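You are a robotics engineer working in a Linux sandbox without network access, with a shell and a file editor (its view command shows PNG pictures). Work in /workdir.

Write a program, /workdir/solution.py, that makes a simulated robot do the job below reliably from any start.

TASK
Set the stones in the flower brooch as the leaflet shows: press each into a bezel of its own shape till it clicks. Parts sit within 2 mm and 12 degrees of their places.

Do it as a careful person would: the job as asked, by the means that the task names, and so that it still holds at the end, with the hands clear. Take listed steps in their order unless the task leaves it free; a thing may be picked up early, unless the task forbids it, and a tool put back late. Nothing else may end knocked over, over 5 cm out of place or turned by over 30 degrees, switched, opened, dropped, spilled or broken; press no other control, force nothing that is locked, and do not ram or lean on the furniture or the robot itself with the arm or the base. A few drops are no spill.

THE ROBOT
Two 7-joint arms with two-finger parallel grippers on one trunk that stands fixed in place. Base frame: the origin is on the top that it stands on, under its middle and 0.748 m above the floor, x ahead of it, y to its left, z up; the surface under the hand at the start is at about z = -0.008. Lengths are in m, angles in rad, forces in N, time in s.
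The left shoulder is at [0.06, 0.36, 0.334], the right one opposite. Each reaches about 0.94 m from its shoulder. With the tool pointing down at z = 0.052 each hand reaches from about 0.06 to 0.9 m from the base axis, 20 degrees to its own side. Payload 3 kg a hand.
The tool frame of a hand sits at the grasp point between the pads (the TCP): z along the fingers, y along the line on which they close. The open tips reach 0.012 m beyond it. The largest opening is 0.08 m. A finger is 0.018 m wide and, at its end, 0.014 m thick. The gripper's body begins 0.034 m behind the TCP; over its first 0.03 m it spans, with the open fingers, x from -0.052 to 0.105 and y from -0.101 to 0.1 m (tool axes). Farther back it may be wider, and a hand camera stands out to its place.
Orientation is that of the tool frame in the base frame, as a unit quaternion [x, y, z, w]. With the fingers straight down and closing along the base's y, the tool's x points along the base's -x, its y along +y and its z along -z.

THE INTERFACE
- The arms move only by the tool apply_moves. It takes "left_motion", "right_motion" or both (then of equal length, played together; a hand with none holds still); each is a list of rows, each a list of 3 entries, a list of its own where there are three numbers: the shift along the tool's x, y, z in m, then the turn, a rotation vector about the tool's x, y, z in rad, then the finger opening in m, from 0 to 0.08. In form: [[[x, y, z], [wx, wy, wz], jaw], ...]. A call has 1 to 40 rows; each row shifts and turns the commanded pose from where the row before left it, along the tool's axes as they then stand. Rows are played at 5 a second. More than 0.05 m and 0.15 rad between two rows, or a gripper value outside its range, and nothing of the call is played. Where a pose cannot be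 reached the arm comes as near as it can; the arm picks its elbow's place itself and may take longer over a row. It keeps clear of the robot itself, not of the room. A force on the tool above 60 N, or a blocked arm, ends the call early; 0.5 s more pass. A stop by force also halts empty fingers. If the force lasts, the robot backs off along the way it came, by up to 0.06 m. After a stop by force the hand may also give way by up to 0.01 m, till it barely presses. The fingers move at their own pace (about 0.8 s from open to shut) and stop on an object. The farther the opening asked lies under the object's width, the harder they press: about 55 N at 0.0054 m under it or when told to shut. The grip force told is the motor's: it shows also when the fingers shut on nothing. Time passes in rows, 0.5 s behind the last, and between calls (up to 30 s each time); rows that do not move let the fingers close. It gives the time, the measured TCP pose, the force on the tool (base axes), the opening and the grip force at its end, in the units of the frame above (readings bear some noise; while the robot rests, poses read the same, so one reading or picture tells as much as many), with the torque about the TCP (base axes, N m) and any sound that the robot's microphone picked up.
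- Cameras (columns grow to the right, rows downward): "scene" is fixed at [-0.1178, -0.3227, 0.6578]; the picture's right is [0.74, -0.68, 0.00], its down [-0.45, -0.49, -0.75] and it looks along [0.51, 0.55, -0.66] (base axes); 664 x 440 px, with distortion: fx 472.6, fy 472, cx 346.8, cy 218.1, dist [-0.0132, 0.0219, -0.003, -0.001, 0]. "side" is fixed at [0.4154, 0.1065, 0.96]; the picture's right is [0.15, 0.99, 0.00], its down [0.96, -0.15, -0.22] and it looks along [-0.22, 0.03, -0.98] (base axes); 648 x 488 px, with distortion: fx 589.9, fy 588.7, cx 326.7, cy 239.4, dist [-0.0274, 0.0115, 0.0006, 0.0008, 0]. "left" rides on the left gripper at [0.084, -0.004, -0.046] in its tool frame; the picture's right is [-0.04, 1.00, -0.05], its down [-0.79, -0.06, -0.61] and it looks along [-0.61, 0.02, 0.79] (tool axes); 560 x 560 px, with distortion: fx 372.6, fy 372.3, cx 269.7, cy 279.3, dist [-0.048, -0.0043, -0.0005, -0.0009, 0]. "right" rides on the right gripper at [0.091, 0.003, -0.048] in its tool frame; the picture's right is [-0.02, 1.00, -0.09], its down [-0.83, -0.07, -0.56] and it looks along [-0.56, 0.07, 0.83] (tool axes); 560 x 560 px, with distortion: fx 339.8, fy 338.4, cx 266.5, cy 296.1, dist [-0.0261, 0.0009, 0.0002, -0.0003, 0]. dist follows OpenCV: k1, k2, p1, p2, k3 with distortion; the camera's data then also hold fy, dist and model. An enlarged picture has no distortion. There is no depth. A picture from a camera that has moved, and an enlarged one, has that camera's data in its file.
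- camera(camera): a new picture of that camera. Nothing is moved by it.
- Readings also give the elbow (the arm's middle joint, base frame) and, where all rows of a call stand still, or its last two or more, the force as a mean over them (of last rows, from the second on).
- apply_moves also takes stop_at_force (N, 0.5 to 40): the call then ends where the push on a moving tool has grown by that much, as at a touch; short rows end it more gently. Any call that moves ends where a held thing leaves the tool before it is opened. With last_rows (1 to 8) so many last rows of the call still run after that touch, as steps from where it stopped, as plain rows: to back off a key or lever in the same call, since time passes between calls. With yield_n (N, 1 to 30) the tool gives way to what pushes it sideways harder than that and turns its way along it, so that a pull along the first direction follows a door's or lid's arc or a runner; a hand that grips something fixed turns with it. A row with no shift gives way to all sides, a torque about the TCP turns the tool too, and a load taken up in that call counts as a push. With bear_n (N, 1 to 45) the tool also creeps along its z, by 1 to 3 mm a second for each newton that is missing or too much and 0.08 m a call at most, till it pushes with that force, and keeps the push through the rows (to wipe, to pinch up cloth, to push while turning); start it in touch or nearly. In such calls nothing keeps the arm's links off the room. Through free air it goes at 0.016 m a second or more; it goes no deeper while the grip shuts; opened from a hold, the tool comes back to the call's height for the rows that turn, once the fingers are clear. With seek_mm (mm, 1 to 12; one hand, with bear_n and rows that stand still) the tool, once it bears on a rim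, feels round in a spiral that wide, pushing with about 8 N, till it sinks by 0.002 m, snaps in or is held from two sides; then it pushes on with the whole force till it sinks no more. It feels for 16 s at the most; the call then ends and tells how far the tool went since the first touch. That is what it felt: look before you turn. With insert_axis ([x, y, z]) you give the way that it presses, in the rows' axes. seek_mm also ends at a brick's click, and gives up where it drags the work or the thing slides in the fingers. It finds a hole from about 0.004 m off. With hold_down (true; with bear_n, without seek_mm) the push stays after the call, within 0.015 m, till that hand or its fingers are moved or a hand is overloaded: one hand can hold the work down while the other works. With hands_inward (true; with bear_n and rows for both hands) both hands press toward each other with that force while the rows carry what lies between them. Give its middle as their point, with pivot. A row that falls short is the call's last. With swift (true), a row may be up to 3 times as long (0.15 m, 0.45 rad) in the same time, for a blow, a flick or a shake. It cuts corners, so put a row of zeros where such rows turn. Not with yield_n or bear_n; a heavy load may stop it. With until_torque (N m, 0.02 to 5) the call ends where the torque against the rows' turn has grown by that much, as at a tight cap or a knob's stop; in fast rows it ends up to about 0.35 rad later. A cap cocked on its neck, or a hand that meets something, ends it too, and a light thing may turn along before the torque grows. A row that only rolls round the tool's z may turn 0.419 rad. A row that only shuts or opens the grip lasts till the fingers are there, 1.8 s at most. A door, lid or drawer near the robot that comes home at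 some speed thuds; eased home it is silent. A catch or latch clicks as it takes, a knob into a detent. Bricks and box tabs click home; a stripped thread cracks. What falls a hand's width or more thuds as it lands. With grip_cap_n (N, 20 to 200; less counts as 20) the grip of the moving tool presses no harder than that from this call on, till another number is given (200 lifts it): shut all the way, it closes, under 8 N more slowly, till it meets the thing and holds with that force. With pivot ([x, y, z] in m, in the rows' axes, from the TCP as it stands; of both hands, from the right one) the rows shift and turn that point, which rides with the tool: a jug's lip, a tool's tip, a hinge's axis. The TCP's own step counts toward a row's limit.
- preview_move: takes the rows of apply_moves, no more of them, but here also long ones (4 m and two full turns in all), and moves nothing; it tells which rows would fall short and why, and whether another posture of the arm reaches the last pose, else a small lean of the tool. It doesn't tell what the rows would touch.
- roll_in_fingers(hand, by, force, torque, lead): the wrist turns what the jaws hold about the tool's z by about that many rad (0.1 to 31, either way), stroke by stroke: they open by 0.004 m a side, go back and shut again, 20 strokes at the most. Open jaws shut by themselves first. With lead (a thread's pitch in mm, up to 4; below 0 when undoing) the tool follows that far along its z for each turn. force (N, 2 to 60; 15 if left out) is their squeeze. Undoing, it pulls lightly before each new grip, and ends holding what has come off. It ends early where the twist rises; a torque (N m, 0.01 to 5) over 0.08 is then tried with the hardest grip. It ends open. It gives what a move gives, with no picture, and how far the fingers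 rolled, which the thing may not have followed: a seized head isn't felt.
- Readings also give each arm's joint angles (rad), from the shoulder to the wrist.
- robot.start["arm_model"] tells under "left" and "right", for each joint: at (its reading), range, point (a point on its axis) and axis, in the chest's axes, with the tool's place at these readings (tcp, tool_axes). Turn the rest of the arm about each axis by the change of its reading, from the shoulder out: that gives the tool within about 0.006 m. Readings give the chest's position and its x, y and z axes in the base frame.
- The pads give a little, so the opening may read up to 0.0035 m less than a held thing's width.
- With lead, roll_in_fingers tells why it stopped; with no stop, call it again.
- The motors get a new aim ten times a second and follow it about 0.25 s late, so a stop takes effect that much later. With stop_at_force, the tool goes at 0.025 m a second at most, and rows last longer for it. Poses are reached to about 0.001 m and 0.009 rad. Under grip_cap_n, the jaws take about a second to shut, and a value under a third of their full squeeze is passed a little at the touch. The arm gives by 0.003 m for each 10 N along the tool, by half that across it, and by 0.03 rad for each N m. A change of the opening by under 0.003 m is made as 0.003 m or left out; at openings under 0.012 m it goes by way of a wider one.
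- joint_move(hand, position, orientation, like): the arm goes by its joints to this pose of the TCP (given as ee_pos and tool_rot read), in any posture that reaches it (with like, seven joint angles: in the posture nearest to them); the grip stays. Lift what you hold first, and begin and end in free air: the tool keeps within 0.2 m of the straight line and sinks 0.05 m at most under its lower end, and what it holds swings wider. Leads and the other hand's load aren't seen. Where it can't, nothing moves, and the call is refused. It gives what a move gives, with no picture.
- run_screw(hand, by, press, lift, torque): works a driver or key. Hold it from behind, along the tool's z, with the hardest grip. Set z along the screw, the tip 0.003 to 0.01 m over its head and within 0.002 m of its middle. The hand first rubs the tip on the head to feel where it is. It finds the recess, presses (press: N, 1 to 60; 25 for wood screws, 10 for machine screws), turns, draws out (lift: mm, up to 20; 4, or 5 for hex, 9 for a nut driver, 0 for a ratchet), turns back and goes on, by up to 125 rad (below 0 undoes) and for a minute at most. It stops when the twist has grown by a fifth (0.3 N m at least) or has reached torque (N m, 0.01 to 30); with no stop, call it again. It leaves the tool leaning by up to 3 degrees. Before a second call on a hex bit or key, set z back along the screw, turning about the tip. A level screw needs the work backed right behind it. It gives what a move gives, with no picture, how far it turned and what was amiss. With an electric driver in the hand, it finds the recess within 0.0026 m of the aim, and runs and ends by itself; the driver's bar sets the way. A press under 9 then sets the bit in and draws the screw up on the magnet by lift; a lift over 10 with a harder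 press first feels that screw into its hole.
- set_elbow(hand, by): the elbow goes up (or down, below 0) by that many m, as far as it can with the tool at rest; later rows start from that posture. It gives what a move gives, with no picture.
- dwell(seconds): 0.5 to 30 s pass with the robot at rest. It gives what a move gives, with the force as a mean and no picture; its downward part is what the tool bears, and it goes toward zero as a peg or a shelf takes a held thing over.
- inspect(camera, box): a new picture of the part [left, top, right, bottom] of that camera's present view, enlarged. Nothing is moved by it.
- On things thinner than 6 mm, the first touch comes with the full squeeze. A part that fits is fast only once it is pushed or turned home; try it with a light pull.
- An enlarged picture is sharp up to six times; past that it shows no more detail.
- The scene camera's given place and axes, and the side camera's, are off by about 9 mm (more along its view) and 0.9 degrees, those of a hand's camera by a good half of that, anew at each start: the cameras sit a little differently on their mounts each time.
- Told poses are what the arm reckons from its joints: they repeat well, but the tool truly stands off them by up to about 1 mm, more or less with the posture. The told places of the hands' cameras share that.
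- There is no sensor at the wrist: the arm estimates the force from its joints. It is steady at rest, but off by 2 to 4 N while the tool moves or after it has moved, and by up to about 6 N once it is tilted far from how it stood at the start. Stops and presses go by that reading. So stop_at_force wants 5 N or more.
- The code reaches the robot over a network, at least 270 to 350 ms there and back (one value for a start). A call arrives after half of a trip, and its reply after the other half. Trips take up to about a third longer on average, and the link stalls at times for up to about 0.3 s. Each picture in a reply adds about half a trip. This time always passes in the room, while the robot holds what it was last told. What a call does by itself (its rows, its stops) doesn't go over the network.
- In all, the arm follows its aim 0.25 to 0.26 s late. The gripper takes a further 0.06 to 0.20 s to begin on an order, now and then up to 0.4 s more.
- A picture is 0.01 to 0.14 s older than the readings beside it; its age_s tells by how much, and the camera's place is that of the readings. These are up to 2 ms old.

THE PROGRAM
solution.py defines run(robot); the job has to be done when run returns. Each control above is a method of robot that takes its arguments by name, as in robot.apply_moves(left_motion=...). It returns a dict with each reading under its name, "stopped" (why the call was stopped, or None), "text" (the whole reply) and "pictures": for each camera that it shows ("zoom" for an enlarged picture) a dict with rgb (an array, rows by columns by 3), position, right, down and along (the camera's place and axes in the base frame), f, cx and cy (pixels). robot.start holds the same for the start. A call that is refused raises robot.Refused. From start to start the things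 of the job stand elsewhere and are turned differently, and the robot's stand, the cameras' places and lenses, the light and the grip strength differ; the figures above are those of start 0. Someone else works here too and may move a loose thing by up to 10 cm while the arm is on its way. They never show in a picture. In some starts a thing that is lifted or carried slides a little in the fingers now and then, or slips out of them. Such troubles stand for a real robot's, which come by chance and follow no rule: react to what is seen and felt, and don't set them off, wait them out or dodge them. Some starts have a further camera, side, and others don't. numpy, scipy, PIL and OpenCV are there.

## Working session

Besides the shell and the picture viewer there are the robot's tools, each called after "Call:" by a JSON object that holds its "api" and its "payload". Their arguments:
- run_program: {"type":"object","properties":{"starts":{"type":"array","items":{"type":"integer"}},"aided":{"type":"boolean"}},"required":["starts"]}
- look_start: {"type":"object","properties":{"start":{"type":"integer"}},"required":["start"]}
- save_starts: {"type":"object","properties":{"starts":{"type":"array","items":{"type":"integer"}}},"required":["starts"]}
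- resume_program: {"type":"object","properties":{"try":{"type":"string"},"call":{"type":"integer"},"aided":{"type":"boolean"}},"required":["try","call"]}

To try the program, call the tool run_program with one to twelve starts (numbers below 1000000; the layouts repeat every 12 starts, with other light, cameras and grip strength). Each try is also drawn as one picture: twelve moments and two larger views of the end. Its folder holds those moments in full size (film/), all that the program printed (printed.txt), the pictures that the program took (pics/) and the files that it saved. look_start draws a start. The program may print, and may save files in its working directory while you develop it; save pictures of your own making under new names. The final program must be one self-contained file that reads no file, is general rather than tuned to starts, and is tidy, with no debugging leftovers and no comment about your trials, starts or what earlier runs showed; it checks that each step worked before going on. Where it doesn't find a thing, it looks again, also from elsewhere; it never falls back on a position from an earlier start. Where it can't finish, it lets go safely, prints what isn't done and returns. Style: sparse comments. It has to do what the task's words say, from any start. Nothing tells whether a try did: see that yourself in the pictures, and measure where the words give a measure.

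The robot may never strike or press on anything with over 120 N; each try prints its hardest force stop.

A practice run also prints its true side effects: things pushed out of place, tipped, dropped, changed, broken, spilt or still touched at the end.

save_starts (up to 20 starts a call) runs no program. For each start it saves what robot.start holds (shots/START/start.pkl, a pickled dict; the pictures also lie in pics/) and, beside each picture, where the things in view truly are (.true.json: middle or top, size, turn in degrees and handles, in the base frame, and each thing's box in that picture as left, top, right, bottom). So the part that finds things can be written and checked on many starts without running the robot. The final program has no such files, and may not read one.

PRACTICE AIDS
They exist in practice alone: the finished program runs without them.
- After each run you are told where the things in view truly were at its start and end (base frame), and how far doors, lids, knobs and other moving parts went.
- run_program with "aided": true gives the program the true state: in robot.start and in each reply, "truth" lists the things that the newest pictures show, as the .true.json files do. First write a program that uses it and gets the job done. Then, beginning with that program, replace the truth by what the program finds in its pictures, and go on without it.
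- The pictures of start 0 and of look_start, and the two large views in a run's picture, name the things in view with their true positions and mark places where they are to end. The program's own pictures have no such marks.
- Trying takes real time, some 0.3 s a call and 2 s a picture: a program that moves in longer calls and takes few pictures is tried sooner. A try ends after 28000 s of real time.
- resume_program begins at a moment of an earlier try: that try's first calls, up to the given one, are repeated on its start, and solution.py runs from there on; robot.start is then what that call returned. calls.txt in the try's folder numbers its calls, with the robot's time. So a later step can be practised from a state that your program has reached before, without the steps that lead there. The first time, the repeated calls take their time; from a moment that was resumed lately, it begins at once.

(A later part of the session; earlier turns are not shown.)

```bash
cd /workdir && cat src/50_kin.py src/55_room.py src/60_arm.py
```

```text
# ---------------------------------------------------------------- kinematics

DOWN = frame(w=(0, np.pi, 0))


def apply(T, p):
    return (T[..., :3, :3] @ p[..., None])[..., 0] + T[..., :3, 3]


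def angle_about(axis, u, v):
    return np.arctan2(np.cross(u, v) @ axis, dot(u, v) - (u @ axis) * (v @ axis))


def two_angles(a, b, u, v, branch):
    """Angles about the perpendicular axes a and b such that Ra Rb u = v."""
    s, t = v @ a, u @ b
    mid = s[..., None] * a + t[..., None] * b + (branch * np.sqrt(dot(u, u) - s * s - t * t))[..., None] * np.cross(a, b)
    return angle_about(a, mid, v), angle_about(b, u, mid)


class Chain:
    """Forward and closed-form inverse kinematics of one arm, and spheres that cover its links."""

    def __init__(self, start, side):
        model = start["arm_model"][side]
        chest = frame(start["chest position"])
        chest[:3, :3] = np.array(start["chest axes"]).T
        self.zero = np.array(model["at"])
        self.low, self.high = np.array(model["range"]).T
        self.point = carry(chest, model["point"])
        self.axis = unit(np.array(model["axis"]) @ chest[:3, :3].T)
        self.tool = chest @ frame(model["tcp"], Rot.from_matrix(np.array(model["tool_axes"]).T).as_rotvec())
        self.shoulder, _, upper, elbow, wrist = self.point[:5]
        s, a = self.shoulder, self.axis
        fore = a[4] * np.sign(a[4] @ (wrist - elbow))
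        balls = [(0, s - h * UP, r) for h, r in ((0.29, 0.09), (0.22, 0.096), (0.14, 0.085))]
        balls += [(0, s + k * a[1], 0.062) for k in (-0.068, 0, 0.068)]
        balls += [(1, s + k * (upper - s), 0.062) for k in (0.35, 0.55, 0.75)]
        balls += [(2, elbow + k * a[3], 0.058) for k in (-0.052, 0.052)]
        balls += [(4, wrist - d * fore + k * a[5], r) for d, k, r in (
            (0.3, 0, 0.06), (0.22, 0, 0.058), (0.15, 0.06, 0.045), (0.08, 0.085, 0.04), (0, 0.075, 0.056), (0, 0, 0.055))]
        balls += [(5, carry(self.tool, (0, 0, -d)), 0.05) for d in (0.25, 0.2, 0.14)]
        balls += [(6, carry(self.tool, p), 0.038) for p in (
            (0, -0.07, -0.068), (0, 0, -0.068), (0, 0.07, -0.068), (0.08, 0, -0.06))]
        self.link, self.centre, self.radius = (np.array(column) for column in zip(*balls))

    def joint(self, i, q):
        K = np.cross(np.eye(3), self.axis[i])
        d = (np.asarray(q) - self.zero[i])[..., None, None]
        T = np.zeros(d.shape[:-2] + (4, 4))
        T[..., :3, :3] = np.eye(3) + np.sin(d) * K + (1 - np.cos(d)) * (K @ K)
        T[..., :3, 3] = self.point[i] - T[..., :3, :3] @ self.point[i]
        T[..., 3, 3] = 1
        return T

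    def undo(self, i, q):
        return self.joint(i, 2 * self.zero[i] - q)

    def forward(self, Q):
        """Tool poses and sphere centres for the postures Q."""
        links = [self.joint(0, Q[..., 0])]
        for i in range(1, 7):
            links.append(links[-1] @ self.joint(i, Q[..., i]))
        return links[-1] @ self.tool, apply(np.stack(links, -3)[..., self.link, :, :], self.centre)

    def postures(self, T, count=120):
        """All postures that reach the tool pose T, sampled over the last joint."""
        q7, wrist_branch, shoulder_branch = (g.ravel() for g in np.meshgrid(
            np.linspace(self.low[6] + 0.1, self.high[6] - 0.1, count), (1, -1), (1, -1)))
        a, z, s, e, w = self.axis, self.zero, self.shoulder, self.point[3], self.point[4]
        G = T @ inv(self.tool) @ self.undo(6, q7)
        u, v = w - e, s - e
        with np.errstate(invalid="ignore"):
            span = apply(G, w) - s
            inner = np.arccos((u @ u + v @ v - dot(span, span)) / (2 * np.sqrt((u @ u) * (v @ v))))
            shut = angle_about(a[3], u, v)
            q4 = z[3] + shut - np.sign(shut) * inner
            d5, d6 = two_angles(a[4], a[5], apply(np.linalg.inv(G), s) - w, apply(self.undo(3, q4), s) - w, wrist_branch)
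            R = (G @ self.undo(5, z[5] + d6) @ self.undo(4, z[4] + d5) @ self.undo(3, q4))[:, :3, :3]
            d1, d2 = two_angles(a[0], a[1], np.tile(a[2], (len(R), 1)), R @ a[2], shoulder_branch)
            rest = (self.undo(1, z[1] + d2) @ self.undo(0, z[0] + d1))[:, :3, :3] @ R
            Q = np.column_stack([z[0] + d1, z[1] + d2, z[2] + angle_about(a[2], a[1], rest @ a[1]), q4, z[4] + d5, z[5] + d6, q7])
            middle = (self.low + self.high) / 2
            Q = middle + wrap(Q - middle)
            return Q[self.slack(Q).min(-1) > 0.06]

    def give(self, q):
        """How far the tool yields to each newton that pushes it up; the arm's inertia makes that way slant outward."""
        tools, centres = self.forward(np.vstack([q, q + 1e-5 * np.eye(7)]))
        J, B = ((P[1:] - P[0]).reshape(7, -1) / 1e-5 for P in (tools[:, :3, 3], centres))
        return J.T @ np.linalg.solve(105 * B @ B.T + 90 * np.eye(7), J[:, 2])

    def slack(self, Q):
        return np.minimum(Q - self.low, self.high - Q)

    def strain(self, Q):
        """How awkward a posture is: twisted, stretched or near a joint's end."""
        return (0.6 * Q[..., 2] ** 2 + 0.5 * Q[..., 4] ** 2 + 3 * np.exp(-self.slack(Q) / 0.12).sum(-1)
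                + 8 * np.maximum(0, 1.0 - Q[..., 3]) ** 2)


# ---------------------------------------------------------------- obstacles

def prism(T, outline, top):
    """Bounding planes (normal, offset) of an upright convex prism."""
    n = at_height(outward(outline), 0) @ T[:3, :3].T
    return np.vstack([np.column_stack([n, dot(n, carry(T, at_height(outline, 0)))]), [0, 0, 1, top]])


def hull_of(P):
    hull = cv2.convexHull((P[:, :2] / MM).astype(np.float32))
    return cv2.convexHull(cv2.approxPolyDP(hull, 0.3, True))[:, 0] * MM


def gap_to(planes, P):
    return (P @ planes[:, :3].T - planes[:, 3]).max(-1)


def gap_to_any(solids, P):
    return np.min([gap_to(planes, P) for planes in solids], 0)


def gap_to_balls(balls, P):
    return (cdist(P.reshape(-1, 3), balls[:, :3]) - balls[:, 3]).min(1).reshape(P.shape[:-1])


def box_points(low, high, step=1.0, sides=2):
    """Grid points of a box that lie on at least so many of its sides."""
    axes = [np.linspace(a, b, int(np.ceil((b - a) / step)) + 1) for a, b in zip(low, high)]
    P = np.stack(np.meshgrid(*axes), -1).reshape(-1, 3)
    return P[(np.isclose(P, low) | np.isclose(P, high)).sum(1) >= sides]


TIP = 0.012
PALM = np.vstack([box_points((-0.022, -0.103, -0.11), (0.022, 0.103, -0.033), 0.02),
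                  box_points((-0.052, -0.025, -0.085), (-0.03, 0.025, -0.0465), 0.025)])
CAMERA = box_points((-0.02, -0.013, -0.038), (0.02, 0.013, -0.01), 0.03)
FINGERTIP = box_points((-0.0088, 0, -0.006), (0.0088, 0.014, TIP), 0.003, 1)
FINGER = box_points((-0.0105, 0.008, -0.033), (0.0105, 0.026, -0.007), 0.03)


def both_fingers(P, jaw):
    return [(P + (0, jaw / 2, 0)) * (1, side, 1) for side in (1, -1)]


# The trunk and the feet of the arms, as spheres (x, y, z, radius), and the plates that the arms stand on.
TRUNK = np.array([(0.02 - 0.16 * z, 0, z, 0.028) for z in np.arange(0.14, 0.9, 0.03)]
                 + [(0, 0, 0.02, 0.06), (0, 0, 0.07, 0.055), (0.03, 0, 0.125, 0.035), (-0.07, 0, 0.125, 0.04)]
                 + [(-0.02, y, 0.04, 0.095) for y in (-0.36, 0.36)])
PLATES = [prism(flat(0.025, y, 0), rectangle(0.27, 0.21), 0.0) for y in (-0.36, 0.36)]
# Space kept free beyond the right shoulder, and ahead of the work until the leaflets have been measured.
SIDE_WALL = [np.array([[0, 1, 0, -0.51]]), np.array([[0.25, 0.97, 0, -0.48]])]
UNSEEN = [np.array([[-1, 0, 0, -0.66]]), np.array([[-0.88, 0, 0.47, -0.34], [0, 0, 1, 0.28]])]


class Room:
    """What is known of the things on the table."""

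    def __init__(self):
        self.block, self.scale, self.table = None, 1.0, 0.0
        self.leaflets, self.other_kit, self.tiara = UNSEEN, [], []
        self.loose, self.seated = [], {}

    @property
    def level(self):
        """Height of the TCP at which a held stone passes over the finished brooch."""
        return self.table + TABLE_DEPTH * self.scale + 0.046

    @property
    def tall(self):
        return SIDE_WALL + self.leaflets + self.tiara

    def grounds(self, margin=0.0):
        top, s = self.block[2, 3], self.scale
        steps = [(BOARD, -MAT_DEPTH), (BLOCK, 0), (BROOCH, RIM)]
        return ([np.array([[0, 0, 1, self.table]])] + PLATES + self.other_kit
                + [prism(self.block, grown(outline * s, margin), top + z * s) for outline, z in steps])

    def ground_at(self, P):
        tops = [planes[-1, 3] for planes in self.grounds() if gap_to(planes, np.append(P[:2], -1)) < 0]
        return np.append(P[:2], max(tops))

    def hover(self, stone):
        """How far the stone's lowest point is off the ground round its middle."""
        return min(abs(stone.bottom - self.ground_at(stone.middle[:2] + d)[2]) for d in ngon(4, 5 * MM))

    def low(self, but=None):
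        stones = [stone for stone in self.loose if stone.trust > SURE] + list(self.seated.values())
        return self.grounds(1.5 * MM) + [stone.footprint for stone in stones if stone is not but]

    def move_block(self, block):
        self.seated = {i: stone.within(block @ inv(self.block)) for i, stone in self.seated.items()}
        self.block = block

    def seat(self, i, block=None):
        return (self.block if block is None else block) @ bezel_frame(i, self.scale)

    def empty(self, kind):
        return [i for i, bezel in enumerate(BEZELS) if bezel[0] == kind and i not in self.seated]

    def surplus(self, kind):
        return sum(stone.kind == kind and stone.trust > SURE for stone in self.loose) - len(self.empty(kind))

    def on_block(self, P):
        return self.ground_at(P)[2] > self.block[2, 3] - MM

    def note_stone(self, stone, trust):
        twins = [other for other in self.loose if apart(other.middle, stone.middle) < 0.011]
        if trust >= max([PLAUSIBLE] + [twin.trust for twin in twins]):
            stone.trust = trust
            self.loose = [other for other in self.loose if other not in twins] + [stone]

    def note_leaflets(self, sheets):
        self.leaflets = [] if sheets else UNSEEN
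        for T, width in sheets:
            face = T[:3, :3] @ unit((-1, 0, LEAFLET_SLOPE))
            tent = prism(T, rectangle(0.3, width) + (0.147, 0), self.table + LEAFLET_HEIGHT)
            wall = prism(T, rectangle(0.3, width + 0.1) + (0.365, 0), 2.0)
            self.leaflets += [np.vstack([tent, np.append(face, face @ T[:3, 3] + 2 * MM)]), wall]

    def note_other_kit(self, views):
        """The blue board beside the work: what lies on it belongs to another job."""
        z = self.block[2, 3] - MAT_DEPTH * self.scale
        mat = carry(self.block, along_loop(at_height(grown(BOARD, -0.015), -MAT_DEPTH), 0.01)[0] * self.scale)
        xy = np.vstack([blue_ground(view, mat, z) for view in views])
        if len(xy) > 50:
            centre, (a, b), angle = cv2.minAreaRect(xy.astype(np.float32))
            T = flat(*centre, 0, np.radians(angle))
            if abs(T[:3, 0] @ self.block[:3, 0]) < 0.7:
                T, a, b = T @ flat(0, 0, 0, np.pi / 2), b, a
            near = np.sign(T[:3, 0] @ (self.block[:3, 3] - T[:3, 3]))
            self.other_kit = [prism(T, rectangle(a + 0.004, b + 0.004), z + 0.014)]
            self.tiara = [prism(T, rectangle(0.16, 0.16) + (near * (a / 2 - 0.195), 0), z + 0.07)]


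# ---------------------------------------------------------------- one arm

class Setback(Exception):
    """A step did not work out; the job looks again and goes on from what it sees."""


class NoWay(Setback):
    """The arm did not set out, because no way was found."""


def camera_pose(pic):
    return frame(pic["position"], Rot.from_matrix(np.column_stack([pic["right"], pic["down"], pic["along"]])).as_rotvec())


PARKED = {"left": flat(0.37, 0.73, 0.43, 0.87) @ DOWN, "right": flat(0.48, -0.24, 0.43, 0.28) @ DOWN}
NEAR = 0.02 * UP
CLEARANCE = 6 * MM


class Arm:
    def __init__(self, robot, side, room):
        self.robot, self.side, self.room, self.other = robot, side, room, None
        self.chain = Chain(robot.start, side)
        self.lens = robot.start["pictures"][side]
        self.clicked = False
        self.note(robot.start)
        self.aim, self.jaw = self.pose, 0.08
        self.told = self.mount = inv(self.pose) @ camera_pose(self.lens)
        self.rests = self.chain.postures(PARKED[side], 200)
        self.rests = self.rests[self.link_gap(self.chain.forward(self.rests)[1], TRUNK) > 0.02]
        self.rest_centres = self.chain.forward(self.rests)[1]
        self.shunned = []
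        self.dice = np.random.default_rng(0)

    def note(self, reply):
        position, turn, angles, self.width, force = (reply[f"{self.side}_{name}"] for name in (
            "ee_pos", "tool_rot", "joint angles", "width", "ft_force"))
        self.pose, self.q, self.force = frame(position, Rot.from_quat(turn).as_rotvec()), np.array(angles), np.array(force)
        self.clicked |= any(sound in str(reply.get("heard")) for sound in ("snap", "click"))
        return not reply.get("stopped") and not any("out of reach" in key for key in reply)

    # -- what is free

    @property
    def hand(self):
        return np.vstack([PALM, carry(self.mount, CAMERA)])

    def balls(self, q):
        """The trunk and this arm in the posture q, as obstacles to the other arm."""
        return np.vstack([TRUNK, np.column_stack([self.chain.forward(q)[1], self.chain.radius])])

    def link_gap(self, centres, balls):
        link, radius = self.chain.link, self.chain.radius
        moving, inner, outer = (link > 0) & (link < 6), link < 2, np.arange(len(link)) >= np.searchsorted(link, 5) - 2
        P = centres[:, moving]
        gap = np.min([gap_to_any(self.room.tall, P), gap_to_balls(balls, P), P[..., 2] - self.room.table - 0.03], 0)
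        own = np.linalg.norm(centres[:, outer, None] - centres[:, None, inner], axis=-1) - radius[outer, None] - radius[inner]
        return np.minimum((gap - radius[moving]).min(1), own.min((1, 2))) - 8 * MM

    def hand_gap(self, tools, balls):
        P = apply(tools[..., None, :, :], np.vstack([self.hand, box_points((-0.012, -0.028, 0.018), (0.012, 0.028, 0.018))]))
        foot = np.column_stack([self.chain.centre, self.chain.radius])[:3]
        return np.minimum(gap_to_any(self.room.tall, P), gap_to_balls(np.vstack([balls, foot]), P) - 6 * MM).min(-1)

    def fits(self, T, jaws, solids):
        """Whether the hand at T, with each of these openings, is clear of the solids and of the leaflets."""
        tips = carry(T, np.vstack([P for jaw in jaws for P in both_fingers(FINGERTIP, jaw)]))
        close = [planes for planes in solids + self.room.tall if gap_to(planes, T[:3, 3]) < 0.06]
        if close and gap_to_any(close, tips).min() < 0.3 * MM:
            return False
        return gap_to_any(solids, carry(T, np.vstack([self.hand, *both_fingers(FINGER, max(jaws))]))).min() > 2 * MM

    def rest(self, work):
        """The parked posture that leaves the other arm most room over the point work."""
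        column = np.array([(*work[:2], z, 0) for z in (0.2, 0.27, 0.34, 0.41, 0.5)])
        space = (gap_to_balls(column, self.rest_centres) - self.chain.radius).min(1)
        return self.rests[np.argmin(self.chain.strain(self.rests) - 60 * np.minimum(space, 0.13)
                                    + 2 * (np.abs(self.rests - self.q).max(1) > 0.1))]

    def free_postures(self, T, balls):
        Q = self.chain.postures(T) if self.hand_gap(T, balls) > CLEARANCE else np.zeros((0, 7))
        for q in self.shunned:
            Q = Q[np.abs(Q - q).max(1) > 0.15]
        return Q[self.link_gap(self.chain.forward(Q)[1], balls) > CLEARANCE] if len(Q) else Q

    def above(self, T):
        return shifted(T, max(0.0, self.room.level - T[2, 3]) * UP)

    def reach(self, T):
        """Cost of working at T, and the posture above it from which to come down; infinite where that can't be."""
        balls = self.other.balls(self.other.rest(T[:3, 3]))
        low = self.free_postures(T, balls)
        high = self.free_postures(self.above(T), balls) if len(low) and T[2, 3] < self.room.level else low
        if not len(high):
            return np.inf, None
        change = cdist(high, low, "chebyshev")
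        cost = np.where(change < 0.6, self.chain.strain(low) + 2 * change, np.inf).min(1)
        cost += 0.15 * np.abs(high - self.q).sum(1) + 0.3 * self.chain.strain(high)
        return cost.min(), high[cost.argmin()]

    def route(self, goal):
        """Postures that lead to goal by straight joint moves, high enough and clear of everything."""
        balls = self.other.balls(self.other.q)

        def gaps(Q):
            tools, centres = self.chain.forward(Q)
            return tools[:, :3, 3], np.array([self.link_gap(centres, balls).min(), self.hand_gap(tools, balls).min(),
                                              tools[:, 2, 3].min() - self.room.level + 0.012])

        def free(a, b):
            p, gap = gaps(np.linspace(a, b, 3 + int(np.abs(b - a).max() / 0.04)))
            return ((gap > least).all() and np.linalg.norm(p - np.linspace(p[0], p[-1], len(p)), axis=1).max() < 0.15
                    and p[:, 2].min() > min(p[0, 2], p[-1, 2]) - 0.035)

        ends, least = gaps(np.array([self.q, goal]))
        least = np.minimum(least - 3 * MM, (0.01, 0.01, CLEARANCE))
        if free(self.q, goal):
            return [goal]
        onward, backward = [[self.q]], [[goal]]
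        for spread in np.linspace(0.01, 1, 400):
            t = np.clip(self.dice.normal(0.5, 0.15 + 2 * spread), 0, 1)
            blend = self.q + t * (goal - self.q) + self.dice.normal(0, 0.4 * spread, 7)
            T = self.chain.forward(blend)[0]
            T[:3, 3] = ends[0] + t * (ends[1] - ends[0]) + self.dice.uniform((-0.2, -0.2, 0), (0.2, 0.2, 0.35)) * spread ** 0.7
            Q = self.free_postures(T, balls)
            if len(Q):
                via = Q[np.abs(Q - blend).sum(1).argmin()]
                head, tail = (next((path + [via] for path in tree[:1] + tree[1:][-5:] if free(path[-1], via)), None)
                              for tree in (onward, backward))
                if head and tail:
                    path = head + tail[-2::-1]
                    for i in range(len(path) - 2, 0, -1):
                        if free(path[i - 1], path[i + 1]):
                            del path[i]
                    return path[1:]
                onward += [head] if head else []
                backward += [tail] if tail else []
        self.shunned.append(goal)
        raise NoWay("no clear way for the arm")

    # -- moving

    def slide(self, T, step=0.01, **options):
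        """Moves the tool on a straight line; tells whether it got there."""
        shift, turn = T[:3, 3] - self.aim[:3, 3], rotvec(inv(self.aim) @ T)
        n = int(np.clip(np.ceil(max(np.linalg.norm(shift) / step, np.linalg.norm(turn) / 0.1)), 1, 40))
        rows = [[(shift / n @ (self.aim @ frame(w=turn * i / n))[:3, :3]).tolist(), (turn / n).tolist(), self.jaw]
                for i in range(n)]
        arrived = self.note(self.robot.apply_moves(**{f"{self.side}_motion": rows}, **options))
        self.aim = T if arrived else shifted(T, self.pose[:3, 3] - T[:3, 3])
        return arrived

    def grip(self, jaw):
        if abs(jaw - self.jaw) > 0.5 * MM:
            self.jaw = float(jaw)
            self.slide(self.aim)

    def jump(self, T, q):
        try:
            arrived = self.note(self.robot.joint_move(hand=self.side, position=T[:3, 3].tolist(), like=q.tolist(),
                                                      orientation=Rot.from_matrix(T[:3, :3]).as_quat().tolist()))
        except self.robot.Refused as refusal:
            self.shunned.append(q)
            raise NoWay(f"a move was refused: {refusal}")
        self.aim = T if arrived else self.pose
        if not arrived:
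            raise Setback("a move was cut short")

    def nudge(self, T):
        """A short move through free air that keeps the posture."""
        Q = self.chain.postures(T, 400)
        change = np.abs(Q - self.q).max(1, initial=0)
        if len(Q) and change.min() < 0.7:
            self.jump(T, Q[change.argmin()])
        elif not self.slide(T, stop_at_force=10):
            raise Setback("a short move was cut short")

    def rise(self):
        if self.aim[2, 3] < self.room.level - 2 * MM:
            top = self.above(self.aim)
            self.slide(shifted(self.aim, np.minimum(NEAR, top[2, 3] - self.aim[2, 3])))
            if self.aim[2, 3] < self.room.level - 2 * MM:
                try:
                    self.nudge(top)
                except Setback:
                    self.slide(top)

    def follow(self, T, q):
        self.rise()
        for _ in range(4):
            for via in self.route(q)[:-1]:
                self.jump(self.chain.forward(via)[0], via)
                if np.abs(self.q - via).max() > 0.25:
                    break
            else:
                return self.jump(T, q)
        raise Setback("the arm keeps taking another posture")

    def park(self, work):
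        q = self.rest(work)
        if np.abs(q - self.q).max() > 0.15:
            self.follow(PARKED[self.side], q)

    def travel(self, T):
        """Goes to T, or to the travelling height above it, once the other arm has made room."""
        work = T[:3, 3]
        try:
            self.other.park(work)
        except NoWay:
            self.park(self.other.pose[:3, 3])
            self.other.park(work)
        for _ in range(4):
            cost, q = self.reach(T)
            if cost == np.inf:
                break
            with suppress(NoWay):
                return self.follow(self.above(T), q)
        raise Setback("a pose is out of reach")

    # -- looking

    def point_camera(self, eye, target, yaw=0.0):
        """Brings the camera as near to eye as it can, looking at target."""
        home = unit((self.chain.shoulder + (0.3, 0, 0) - eye) * (1, 1, 0))
        for pull, lift, turn in sorted(product(np.arange(0, 0.3, 0.04), (0, 0.06, 0.15), (0, 0.5, -0.5, 1, -1)),
                                       key=lambda o: o[0] + o[1] + 0.1 * abs(o[2])):
            place = eye + pull * home + lift * UP
            T = flat(0, 0, 0, yaw + turn) @ DOWN
            T = frame(w=Rot.align_vectors([unit(target - place)], [(T @ self.mount)[:3, 2]])[0].as_rotvec()) @ T
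            T = shifted(T, place - (T @ self.mount)[:3, 3])
            if self.reach(T)[0] < 8:
                return self.travel(T)
        raise Setback("no place to look from")

    def look(self, point=None, radius=0.0):
        """A picture of what lies within radius of point, or of all that the camera sees."""
        size = np.array(self.lens["rgb"].shape[1::-1])
        box = np.append((0, 0), size)
        if point is not None:
            x, y, depth = carry(inv(self.pose @ self.mount), point)
            zoom = self.lens["f"] / max(depth, 0.02)
            half = int(np.clip(radius * zoom, size.min() / 12, size.min() / 2))
            middle = np.clip(np.round([x * zoom + self.lens["cx"], y * zoom + self.lens["cy"]]), half, size - half)
            box = np.append(middle - half, middle + half)
        pic = self.robot.inspect(camera=self.side, box=box.astype(int).tolist())["pictures"]["zoom"]
        view = View(pic, camera_pose(pic) @ inv(self.told), self.mount, self.width)
        if self.mount is not self.told:
            for part in both_fingers(FINGERTIP * 1.05, self.width - 0.6 * MM) + both_fingers(FINGER * (1, 1.2, 1), self.width - 4 * MM):
                view.hide(carry(view.tool, part))
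        return view

    def look_at_fingers(self):
        views = []
        for jaw, places, radius in ((0.05, (-0.03, 0.03), 0.024), (0.02, (0,), 0.032)):
            self.grip(jaw)
            views += [self.look(carry(self.pose, (0, y, 0.002)), radius) for y in places]
        return views
```

```bash
cd /workdir && cat src/65_grasp.py src/70_job.py
```

```text
# ---------------------------------------------------------------- ways to hold a stone

Grasp = namedtuple("Grasp", "cost tool width square")
PLAY = 6 * MM


def pinches(stone):
    """Ways to close the fingers on a stone: cost, direction, the point between the contacts and the width."""
    outline, R = OUTLINE[stone.kind] * stone.scale, stone.pose[:3, :3]
    height = (4.0 + 1.55 * np.cos(stone.tilt)) * MM
    first = np.arctan2(R[2, 0], -R[2, 1]) if np.sin(stone.tilt) > 0.2 else 0.0
    for angle in first + np.radians(np.arange(0, 180, 15)):
        d = np.array([np.cos(angle), np.sin(angle)])
        span = outline @ d
        a, b = outline[span > span.max() - 0.3 * MM], outline[span < span.min() + 0.3 * MM]
        skew = np.arccos(min(1, unit(a.mean(0) - b.mean(0)) @ d))
        if skew < 0.3:
            cost = 0.0 if min(len(a), len(b)) > 1 and skew < 0.1 else 0.3 + 5 * skew
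            yield cost, R[:, :2] @ d, carry(stone.pose, np.append((a.mean(0) + b.mean(0)) / 2, height)), np.ptp(span)
    depth = SOLID[stone.kind][:, 2].max() * stone.scale
    yield 0.5, R[:, 2], carry(stone.pose, (0, 0, depth / 2)), depth
    for d in at_height(ngon(24, 1), 0)[:12]:
        span = (stone.corners - stone.middle) @ d
        yield 4.0, d, stone.middle + d * (span.max() + span.min()) / 2, np.ptp(span)


def grasps(stone):
    """Tool poses that hold the stone; a square one leaves its foot free and level, ready for the bezel."""
    for cost, across, point, width in pinches(stone):
        for side, lean, roll, offset in product((1, -1), np.radians([0, 10, -10, 20, -20, 26, 30, 33, -30, -40, -46, -50, -53]),
                                                (0, 0.17, -0.17), np.array([0, 3, -3, 6.5, -6.5]) * MM):
            y = unit(side * across + roll * UP)
            along = 6.5 * MM * np.sin(lean) + offset
            if abs(y[2]) > 0.25 or abs(along) > 7 * MM or (roll and (offset or abs(lean) > 0.4)):
                continue
            T = np.eye(4)
            x = unit(np.cross(UP, y))
            T[:3, :3] = np.column_stack([x, y, np.cross(x, y)])
            T = frame(point) @ T @ frame(w=(0, -lean, 0)) @ frame((-along, 0, -10.3 * MM))
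            lowest = carry(T, box_points((-0.0088, -width / 2 - 0.017, TIP), (0.0088, width / 2 + 0.017, TIP)))[:, 2].min()
            lift = max(0.0, stone.bottom + 0.7 * MM - lowest)
            square = cost == lean == roll == 0 and abs(offset) < 4 * MM and stone.tilt < 0.1
            yield Grasp(cost + 0.6 * abs(lean) + 8 * abs(roll) + 3 * abs(y[2]) + 200 * abs(offset) + 100 * lift,
                        shifted(T, lift * UP), width, square)


LEANS = np.array([DOWN @ frame(w=(0, -lean, 0)) for lean in np.radians(np.arange(-56, 39, 2))])


def landings(arm, held):
    """Ways to let go of a held stone over the origin, with their cost: upright is best, then on its side."""
    up = LEANS[:, 2, :3]
    bottom, tips, hand = ((up @ P.T).min(1) for P in (held.corners, FINGERTIP, arm.hand))
    lift = np.max([0.3 * MM - bottom, 0.8 * MM - tips, 2.5 * MM - hand], 0)
    tilt = np.degrees(np.arccos(np.clip(up @ held.pose[:3, 2], -1, 1)))
    on_end = up @ held.middle - bottom > 8.5 * MM * held.scale
    cost = np.min([tilt / 40 + (tilt / 35) ** 4, 6 + ((tilt - 88) / 8) ** 2 + 10 * on_end, 12 + (180 - tilt) / 20], 0)
    cost += ((lift + bottom) / (3.5 * MM)) ** 2
    return [(cost[i], shifted(LEANS[i], np.append(-carry(LEANS[i], held.middle)[:2], lift[i]))) for i in np.argsort(cost)[:4]]


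def seatings(room, arm, held, width):
    """Ways to bring a squarely held stone into an empty bezel: cost, bezel and the turn within it."""
    ways, solids, count = [], room.low(), SYMMETRY[held.kind]
    for i, k in product(room.empty(held.kind), range(0, count, 2 if count > 12 else 1)):
        turn = flat(0, 0, 0, k * 2 * np.pi / count)
        T = room.seat(i) @ turn @ inv(held.pose)
        if arm.fits(T, (width - 2 * MM, width + 4 * MM), solids):
            ways.append((arm.reach(T)[0], i, turn))
    return sorted((way for way in ways if way[0] < np.inf), key=lambda way: way[0])


# ---------------------------------------------------------------- the job

OVERVIEWS = np.array([(0.3, 0.14, 0.55), (0.3, -0.05, 0.55), (0.28, 0.3, 0.45), (0.35, -0.25, 0.55)])
SURVEY_EYES = np.array([(0, -0.08, 0.5), (0.06, 0.08, 0.45), (-0.08, 0, 0.45), (0.05, -0.2, 0.45)])


class Job:
    def __init__(self, robot):
        self.room = Room()
        self.right, self.left = self.arms = [Arm(robot, side, self.room) for side in ("right", "left")]
        self.right.other, self.left.other = self.left, self.right
        self.holder = self.held = self.grasp = None
        self.ready, self.surveys, self.letdowns = False, 0, []
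        self.dice = np.random.default_rng(0)

    # -- getting to know the place

    def prepare(self):
        room, right, left = self.room, self.right, self.left
        for arm in self.arms:
            arm.slide(shifted(arm.aim, max(0, 0.38 - arm.aim[2, 3]) * UP), 0.04)
        for arm in (left, right):
            arm.park(OVERVIEWS[0])
            arm.mount = arm.told
            fingers = arm.look_at_fingers()
            arm.mount, _, _, share = fit_mount(fingers, [], arm.told)
            if share < 0.4:
                raise Setback("a hand camera could not be calibrated")
        block, scale = self.find_block(0.02)
        views = [right.look(block[:3, 3], 0.11)]
        block = facing(views[0], block, scale)
        _, room.block, room.scale, _ = fit_mount(fingers, views, right.told, block, scale, right.mount)
        ahead = self.look_ahead()
        self.note_surroundings(ahead)
        for side in (1, -1):
            right.point_camera(carry(block, (side * 0.11, -0.03, 0.17)), block[:3, 3], yaw_of(block) + np.pi / 2 + side * 1.3)
            views.append(right.look(block[:3, 3], 0.1))
        right.mount, room.block, room.scale, share = fit_mount(fingers, views, right.told, room.block, room.scale, right.mount)
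        if share < 0.6:
            raise Setback("the brooch's block could not be measured")
        room.table = room.block[2, 3] - TABLE_DEPTH * room.scale
        for view in ahead:
            view.cam = view.tool @ right.mount
        self.note_surroundings(ahead)
        self.ready = True

    def find_block(self, z):
        self.right.grip(0.08)
        for eye in OVERVIEWS:
            self.right.point_camera(eye, eye * (1, 1, 0) + (0.07, 0, 0))
            found = spot_block(self.right.look(), z)
            if found:
                return found
        raise Setback("the brooch is not in sight")

    def look_ahead(self):
        views = []
        for y in self.room.block[1, 3] + np.array([-0.3, -0.14, 0.03]):
            self.right.point_camera(np.array([0.3, y, 0.52]), np.array([0.5, y, 0]))
            views.append(self.right.look())
        return views

    def note_surroundings(self, views):
        points = np.vstack([stereo_points(views[i - 1], view) for i, view in enumerate(views)])
        self.room.note_leaflets(find_leaflets(points, self.room.table))
        self.room.note_other_kit(views[:1])

    def track_block(self, view, reach):
        """The block's pose as the view shows it, or None where it isn't near its last place."""
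        room = self.room
        for stone in room.seated.values():
            view.hide(stone.corners)
        x, share = fit_edges([view], lambda T, _: BLOCK_EDGES,
                             lambda x, _: scaled(inv(view.cam) @ room.block @ frame(x[:3], x[3:]), room.scale),
                             [5 * MM, 5 * MM, 0.7 * MM, 0.002, 0.002, 0.05],
                             [max(21, reach * view.px_per_m(room.block[:3, 3])), 14, 8, 5, 3, 2])
        if share < 0.5:
            return None
        seen = room.block @ frame(x[:3], x[3:])
        room.move_block(flat(*seen[:2, 3], room.block[2, 3], yaw_of(seen)))
        return seen

    def survey(self):
        """Looks the table over for loose stones, each time from another place."""
        room, arm = self.room, self.right
        thorough = self.surveys > 0
        centre = carry(room.block, (0, 0.02, 0)) * (1, 1, 0)
        eye = centre + SURVEY_EYES[self.surveys % len(SURVEY_EYES)]
        self.surveys += 1
        arm.rise()
        arm.grip(0.08)
        arm.point_camera(eye, centre + (0.05, 0, 0))
        if self.track_block(arm.look(room.block[:3, 3], 0.12), 0.02) is None:
            block, _ = self.find_block(room.block[2, 3])
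            room.move_block(block @ flat(0, 0, 0, np.pi * (block[:3, 0] @ room.block[:3, 0] < 0)))
            self.note_surroundings(self.look_ahead())
            raise Setback("the board has moved")
        spots = []
        for x, y in product((-0.22, -0.03, 0.16), (-0.315, -0.105, 0.105, 0.315) if thorough else (-0.21, 0, 0.21)):
            view = arm.look(centre + (x, y, 0), 0.125)
            spots += [(strength, self.ground_seen(view, uv)) for strength, uv in specks(view, room.table) if view.sees(uv, 12)]
        earlier, room.loose, visited = room.loose, [], []
        for strength, spot in sorted(spots, key=lambda pair: -pair[0]):
            if strength < (0.12 if thorough else 0.2) or len(visited) > 60 or min(map(room.surplus, OUTLINE)) >= 0 + thorough:
                break
            known = visited + [stone.middle for stone in room.loose + list(room.seated.values())]
            if self.may_hold_stone(spot, view.eye, thorough) and all(apart(spot, p) > 0.012 for p in known):
                visited.append(spot)
                stone = recognise([arm.look(spot, 0.03)], spot, 0.011, room.scale)[0]
                stone.tries = max([old.tries for old in earlier if apart(old.middle, stone.middle) < 0.011], default=0)
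                trust = min(stone.merit, SURE - 0.01) if room.on_block(spot) else stone.merit
                room.note_stone(stone, trust - 0.15 * sum(apart(stone.middle, p) < 0.011 for p in self.letdowns))

    def ground_seen(self, view, uv):
        """The ground under a stone that shows at the pixel uv."""
        room = self.room
        for z in (room.block[2, 3], room.block[2, 3] - MAT_DEPTH * room.scale, room.table):
            spot = room.ground_at(view.on_plane(uv, z + 5 * MM))
            if spot[2] > z - MM:
                return spot

    def may_hold_stone(self, spot, eye, thorough):
        room = self.room
        ray = spot + np.outer((0.01, 0.04, 0.08, 0.14, 0.2), unit(eye - spot))
        return ((thorough or not room.on_block(spot)) and spot[0] > -0.1
                and gap_to_any(room.tall + room.other_kit, np.vstack([ray, spot - MM * UP])).min() > 0
                and gap_to_balls(self.left.balls(self.left.q), ray).min() > -0.01)

    # -- one stone

    def viewpoint(self, stone, views):
        """An arm and a tool pose for a close, unhindered look, from another side than the views so far."""
        solids, level = self.room.low(but=stone), self.room.level
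        best = (np.inf, None, None)
        stands = ((0, 0, 0), (0.05, 0, 1.0), (-0.06, 0.03, 1.0), (0.06, 0.08, 2.0), (-0.13, 0.08, 2.5))
        for arm, (ahead, lift, cost), yaw in product(self.arms, stands, np.radians(np.arange(0, 360, 30))):
            T = flat(*stone.middle[:2], level + lift, yaw + stone.tries) @ DOWN @ flat(-ahead, 0, 0)
            sight = unit((T @ arm.mount)[:3, 3] - stone.middle)
            cost += 2 * (arm is self.left) + self.dice.uniform(0, 0.5 * stone.tries)
            cost += 3 * (gap_to_any(solids, stone.corners[::3, None] + np.outer((0.008, 0.014, 0.024), sight)).min() < -MM)
            if cost + 0.5 < best[0] and all(sight @ unit(view.eye - stone.middle) < 0.77 for view in views):
                best = min(best, (cost + arm.reach(T)[0], arm, T), key=lambda option: option[0])
        if best[0] == np.inf:
            raise Setback("no place to look at a stone from")
        return best[1:]

    def examine(self, stone):
        """Finds the stone's kind and pose from two close views."""
        room, views = self.room, []
        try:
            for _ in range(2):
                arm, T = self.viewpoint(stone, views)
                arm.travel(T)
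                arm.grip(0.05)
                views.append(arm.look(stone.middle, 0.032))
        except Setback:
            stone.tries += 1
            raise
        room.loose.remove(stone)
        seen = max(recognise(views, np.append(stone.middle[:2], stone.bottom), 0.017, room.scale),
                   key=lambda seen: seen.merit - min(0.2, 0.05 * (room.hover(seen) / MM) ** 2))
        if (seen.quality < (0.62 if room.on_block(seen.middle) else 0.5)
                or any(np.linalg.norm(other.middle - seen.middle) < 8 * MM for other in room.seated.values())):
            self.letdowns.append(stone.middle)
            raise Setback("no stone lies where one was expected")
        seen.tries = stone.tries
        room.note_stone(seen, CHECKED)
        return seen

    def choose_grasp(self, stone, due):
        """An arm and a grasp: one that can go straight to the bezel, or else the best for laying the stone down anew."""
        solids, choices = self.room.low(but=stone), list(grasps(stone))

        def cheapest(options, onward):
            best = (np.inf, None, None)
            options = [(cost + 2 * (arm is self.left) + self.dice.uniform(0, 0.3 * stone.tries), arm, grasp)
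                       for cost, arm, grasp in options]
            for cost, arm, grasp in sorted(options, key=lambda option: option[0]):
                if cost + 0.7 < best[0] and arm.fits(grasp.tool, (grasp.width, grasp.width + PLAY), solids):
                    cost += arm.reach(grasp.tool)[0]
                    if cost + 0.3 < best[0]:
                        best = min(best, (cost + onward(arm, grasp), arm, grasp), key=lambda option: option[0])
            return best

        def seating(arm, grasp):
            return min([way[0] for way in seatings(self.room, arm, stone.within(inv(grasp.tool)), grasp.width)], default=np.inf)

        best = cheapest([(grasp.cost, arm, grasp) for arm, grasp in product(self.arms, choices) if grasp.square and due], seating)
        if best[0] < 10 + 3 * stone.tries:
            return best[1:]
        cost, arm, grasp = cheapest([(grasp.cost + landings(arm, stone.within(inv(grasp.tool)))[0][0], arm, grasp)
                                     for arm, grasp in product(self.arms, choices)], lambda arm, grasp: 0)
        return arm, grasp and grasp._replace(square=False)

    def pick(self, arm, stone, grasp):
        arm.travel(grasp.tool)
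        arm.grip(grasp.width + PLAY)
        arm.nudge(shifted(grasp.tool, NEAR))
        seen = stone.fitted([arm.look(stone.middle, 0.028)], [3 * MM, 3 * MM, 0.3 * MM, 0.01, 0.01, 0.05], 4 * MM)
        T = grasp.tool
        if seen.quality > 0.4:
            T = shifted(T, (seen.middle - stone.middle) * (1, 1, 0))
        elif stone.tries < 2:
            raise Setback("the stone is no longer under the hand")
        arm.slide(shifted(T, arm.aim[:3, 3] - arm.pose[:3, 3]), 4 * MM, stop_at_force=8)
        if np.linalg.norm(arm.pose[:3, 3] - T[:3, 3]) > 2 * MM:
            raise Setback("the fingers did not get round the stone")
        arm.grip(0)
        if not 6 * MM < arm.width < grasp.width + 2 * MM:
            arm.grip(grasp.width + PLAY)
            raise Setback("the fingers did not close on the stone")
        if abs(arm.width - grasp.width + 1.5 * MM) > 2.5 * MM:
            grasp = grasp._replace(square=False)
        self.room.loose.remove(stone)
        short = (T[:3, 3] - arm.pose[:3, 3]) @ T[:3, :3] * (1, 0, 1)
        self.holder, self.held, self.grasp = arm, stone.within(frame(short) @ inv(grasp.tool)), grasp
        self.held.tries = stone.tries
        arm.rise()
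        self.check_hold()

    def check_hold(self):
        if self.holder.width < 5 * MM:
            self.let_go(0)
            raise Setback("the stone slipped out of the fingers")

    def let_go(self, jaw):
        """Opens to jaw and counts the stone as lying below."""
        arm, stone = self.holder, self.held.within(self.holder.pose)
        stone = stone.moved((self.room.ground_at(stone.middle)[2] - stone.bottom) * UP)
        stone.tries = self.held.tries
        self.room.note_stone(stone, CHECKED)
        self.holder = self.held = None
        arm.grip(jaw)

    def free_spots(self):
        """Places on the mat where a stone can be taken from all sides, the best first."""
        room, s = self.room, self.room.scale
        spots = carry(room.block, box_points((-0.175, -0.06, -MAT_DEPTH), (0.175, 0.1, -MAT_DEPTH), 0.015, 0) * s)
        space = np.minimum(gap_to_any([planes for planes in room.low() if planes[-1, 3] > spots[0, 2] + MM], spots), 0.05)
        inset = np.minimum(-gap_to(prism(room.block, BOARD * s, 1), spots), 0.04)
        headroom = np.minimum(gap_to_any(room.leaflets, spots + 0.06 * UP), 0.13)
        right, left = (np.linalg.norm((spots - arm.chain.shoulder)[:, :2], axis=1) for arm in self.arms)
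        merit = 3 * space + 2 * inset + headroom - np.maximum(right, 0.62) + np.minimum(left, 0.3)
        chosen = []
        for spot in spots[np.argsort(-merit)]:
            if all(np.linalg.norm(spot - other) > 0.03 for other in chosen):
                chosen.append(spot)
        return chosen[:12]

    def lay_down(self):
        """Lays the held stone on a free spot, turned as far upright as the hand can."""
        arm, solids = self.holder, self.room.low()
        best = (np.inf, None)
        for (cost, T), (rank, spot) in product(landings(arm, self.held), enumerate(self.free_spots())):
            for yaw in np.radians(np.arange(0, 360, 20)):
                place = flat(*spot, yaw) @ T
                if cost + 0.3 * rank + 0.7 < best[0] and arm.fits(place, (self.grasp.width + 2 * PLAY,), solids):
                    best = min(best, (cost + 0.3 * rank + arm.reach(place)[0], place), key=lambda option: option[0])
        self.set_down(self.grasp.tool if best[0] == np.inf else best[1])

    def set_down(self, T):
        arm = self.holder
        arm.travel(T)
        arm.nudge(shifted(T, NEAR))
        self.check_hold()
        arm.slide(shifted(T, arm.aim[:3, 3] - arm.pose[:3, 3]), 3 * MM, stop_at_force=6)
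        self.let_go(self.grasp.width + PLAY)
        arm.rise()

    def press(self):
        """Brings the held stone over a bezel, lines it up by sight and presses it home."""
        room, arm, held = self.room, self.holder, self.held
        ways = seatings(room, arm, held, self.grasp.width)
        if not ways:
            raise Setback("no bezel is in reach")
        _, i, turn = ways[0]
        T = room.seat(i) @ turn @ inv(held.pose)
        arm.travel(T)
        for attempt in range(4):
            self.check_hold()
            arm.nudge(shifted(T, 0.013 * UP))
            T = self.line_up(i, turn)
            if self.push_home(T, attempt):
                break
        else:
            raise Setback("the stone did not click into its bezel")
        self.holder = self.held = None
        room.seated[i] = Stone(held.kind, room.seat(i) @ turn, room.scale)
        self.surveys = 0
        arm.grip(self.grasp.width + 4 * MM)
        arm.rise()

    def line_up(self, i, turn):
        """The tool pose that puts the held stone, as it now sits in the fingers, into bezel i."""
        arm = self.holder
        expected = self.held.within(arm.pose)
        wide, close = arm.look(), arm.look(expected.middle, 0.022)
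        self.check_hold()
        expected = self.held.within(close.tool)
        stone = expected.fitted([close], [MM, 0.3 * MM, 0.15 * MM, 0.01, 0.05, 0.02], 3 * MM, close.tool[:3, :3])
        wide.hide(stone.corners)
        block = self.track_block(wide, 6 * MM)
        if block is None:
            raise Setback("the brooch is not where it was")
        if stone.quality < 0.35 or stone.tilt > 0.14:
            raise Setback("the stone has shifted in the fingers")
        seat = self.room.seat(i, block) @ turn
        twist = wrap(yaw_of(seat) - yaw_of(stone.pose))
        return flat(*seat[:3, 3], twist * (abs(twist) > 0.02)) @ frame(-stone.pose[:3, 3]) @ shifted(arm.aim, close.tool[:3, 3] - arm.aim[:3, 3])

    def push_home(self, T, attempt):
        """Presses ever harder till the stone clicks. Without a click, a light pull tells whether it is fast."""
        arm = self.holder
        arm.clicked = False
        over = shifted(T, 5 * MM * UP) @ flat((0, 1.2, -1.2, 0)[attempt] * MM, 0, 0)
        for _ in range(2):
            if np.linalg.norm(arm.pose[:3, 3] - over[:3, 3]) > 0.4 * MM:
                arm.slide(shifted(over, arm.aim[:3, 3] - arm.pose[:3, 3]), 3 * MM, stop_at_force=10)
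        arm.slide(shifted(arm.aim, -0.012 * UP), 0.8 * MM, stop_at_force=6)
        touch, give = shifted(arm.aim, (arm.pose[2, 3] - arm.aim[2, 3]) * UP), arm.chain.give(arm.q) * (0.85, 0.85, 0.95)
        for force in (12, 20, 28, 37, 47):
            if arm.clicked or not arm.slide(shifted(touch, -force * give), 1.5 * MM) or apart(arm.pose[:3, 3], T[:3, 3]) > 3.5 * MM:
                break
        arm.slide(shifted(arm.aim, arm.pose[:3, 3] - arm.aim[:3, 3]), 4 * MM)
        return arm.clicked or not arm.slide(shifted(arm.aim, 8 * MM * UP), MM, stop_at_force=8)

    # -- all of them

    def candidate(self, kind):
        """The most promising stone of this kind; failing that, after a fresh survey, anything that could be one."""
        room = self.room
        stones = [stone for stone in room.loose if stone.kind == kind and stone.trust > SURE]
        if not stones and self.surveys:
            stones = [stone for stone in room.loose if stone.tries < 2 and stone.trust < CHECKED
                      and (stone.trust <= SURE or room.surplus(stone.kind) > 0)]
        return max(stones, key=lambda stone: stone.trust + 0.1 * (stone.kind == kind) - 0.1 * stone.tries, default=None)

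    def advance(self, kind):
        """Takes one step toward setting a stone of this kind."""
        room = self.room
        if not self.ready:
            return self.prepare()
        if self.held:
            self.check_hold()
            return self.lay_down()
        stone = self.candidate(kind)
        if not stone:
            return self.survey()
        stone = self.examine(stone)
        if stone.kind != kind:
            return
        arm, grasp = self.choose_grasp(stone, True)
        stone.tries += 1
        neighbours = [other for other in room.loose if other.trust > SURE and 0 < apart(other.middle, stone.middle) < 0.045]
        if not grasp and neighbours:
            stone = self.examine(min(neighbours, key=lambda other: apart(other.middle, stone.middle) + other.tries))
            arm, grasp = self.choose_grasp(stone, False)
            stone.tries += 1
        if not grasp:
            raise Setback("the stone can't be taken where it lies")
        self.pick(arm, stone, grasp)
        if grasp.square:
            self.press()

    def work(self):
        for kind, *_ in BEZELS:
            count = len(self.room.seated)
            for _ in range(30):
                try:
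                    self.advance(kind)
                except Setback as setback:
                    print(f"{kind}: {setback}")
                if len(self.room.seated) > count:
                    break
            else:
                return

    def finish(self):
        for arm in self.arms:
            try:
                if arm is self.holder:
                    arm.slide(shifted(arm.aim, (self.room.table - arm.aim[2, 3]) * UP), 3 * MM, stop_at_force=6)
                    self.let_go(self.grasp.width + PLAY)
                arm.park(OVERVIEWS[0])
            except Setback as setback:
                print(f"{arm.side} arm not parked: {setback}")
        missing = [bezel[0] for i, bezel in enumerate(BEZELS) if i not in self.room.seated]
        print("not set: " + ", ".join(missing) if missing else "all stones are set")


def run(robot):
    job = Job(robot)
    job.work()
    job.finish()
```

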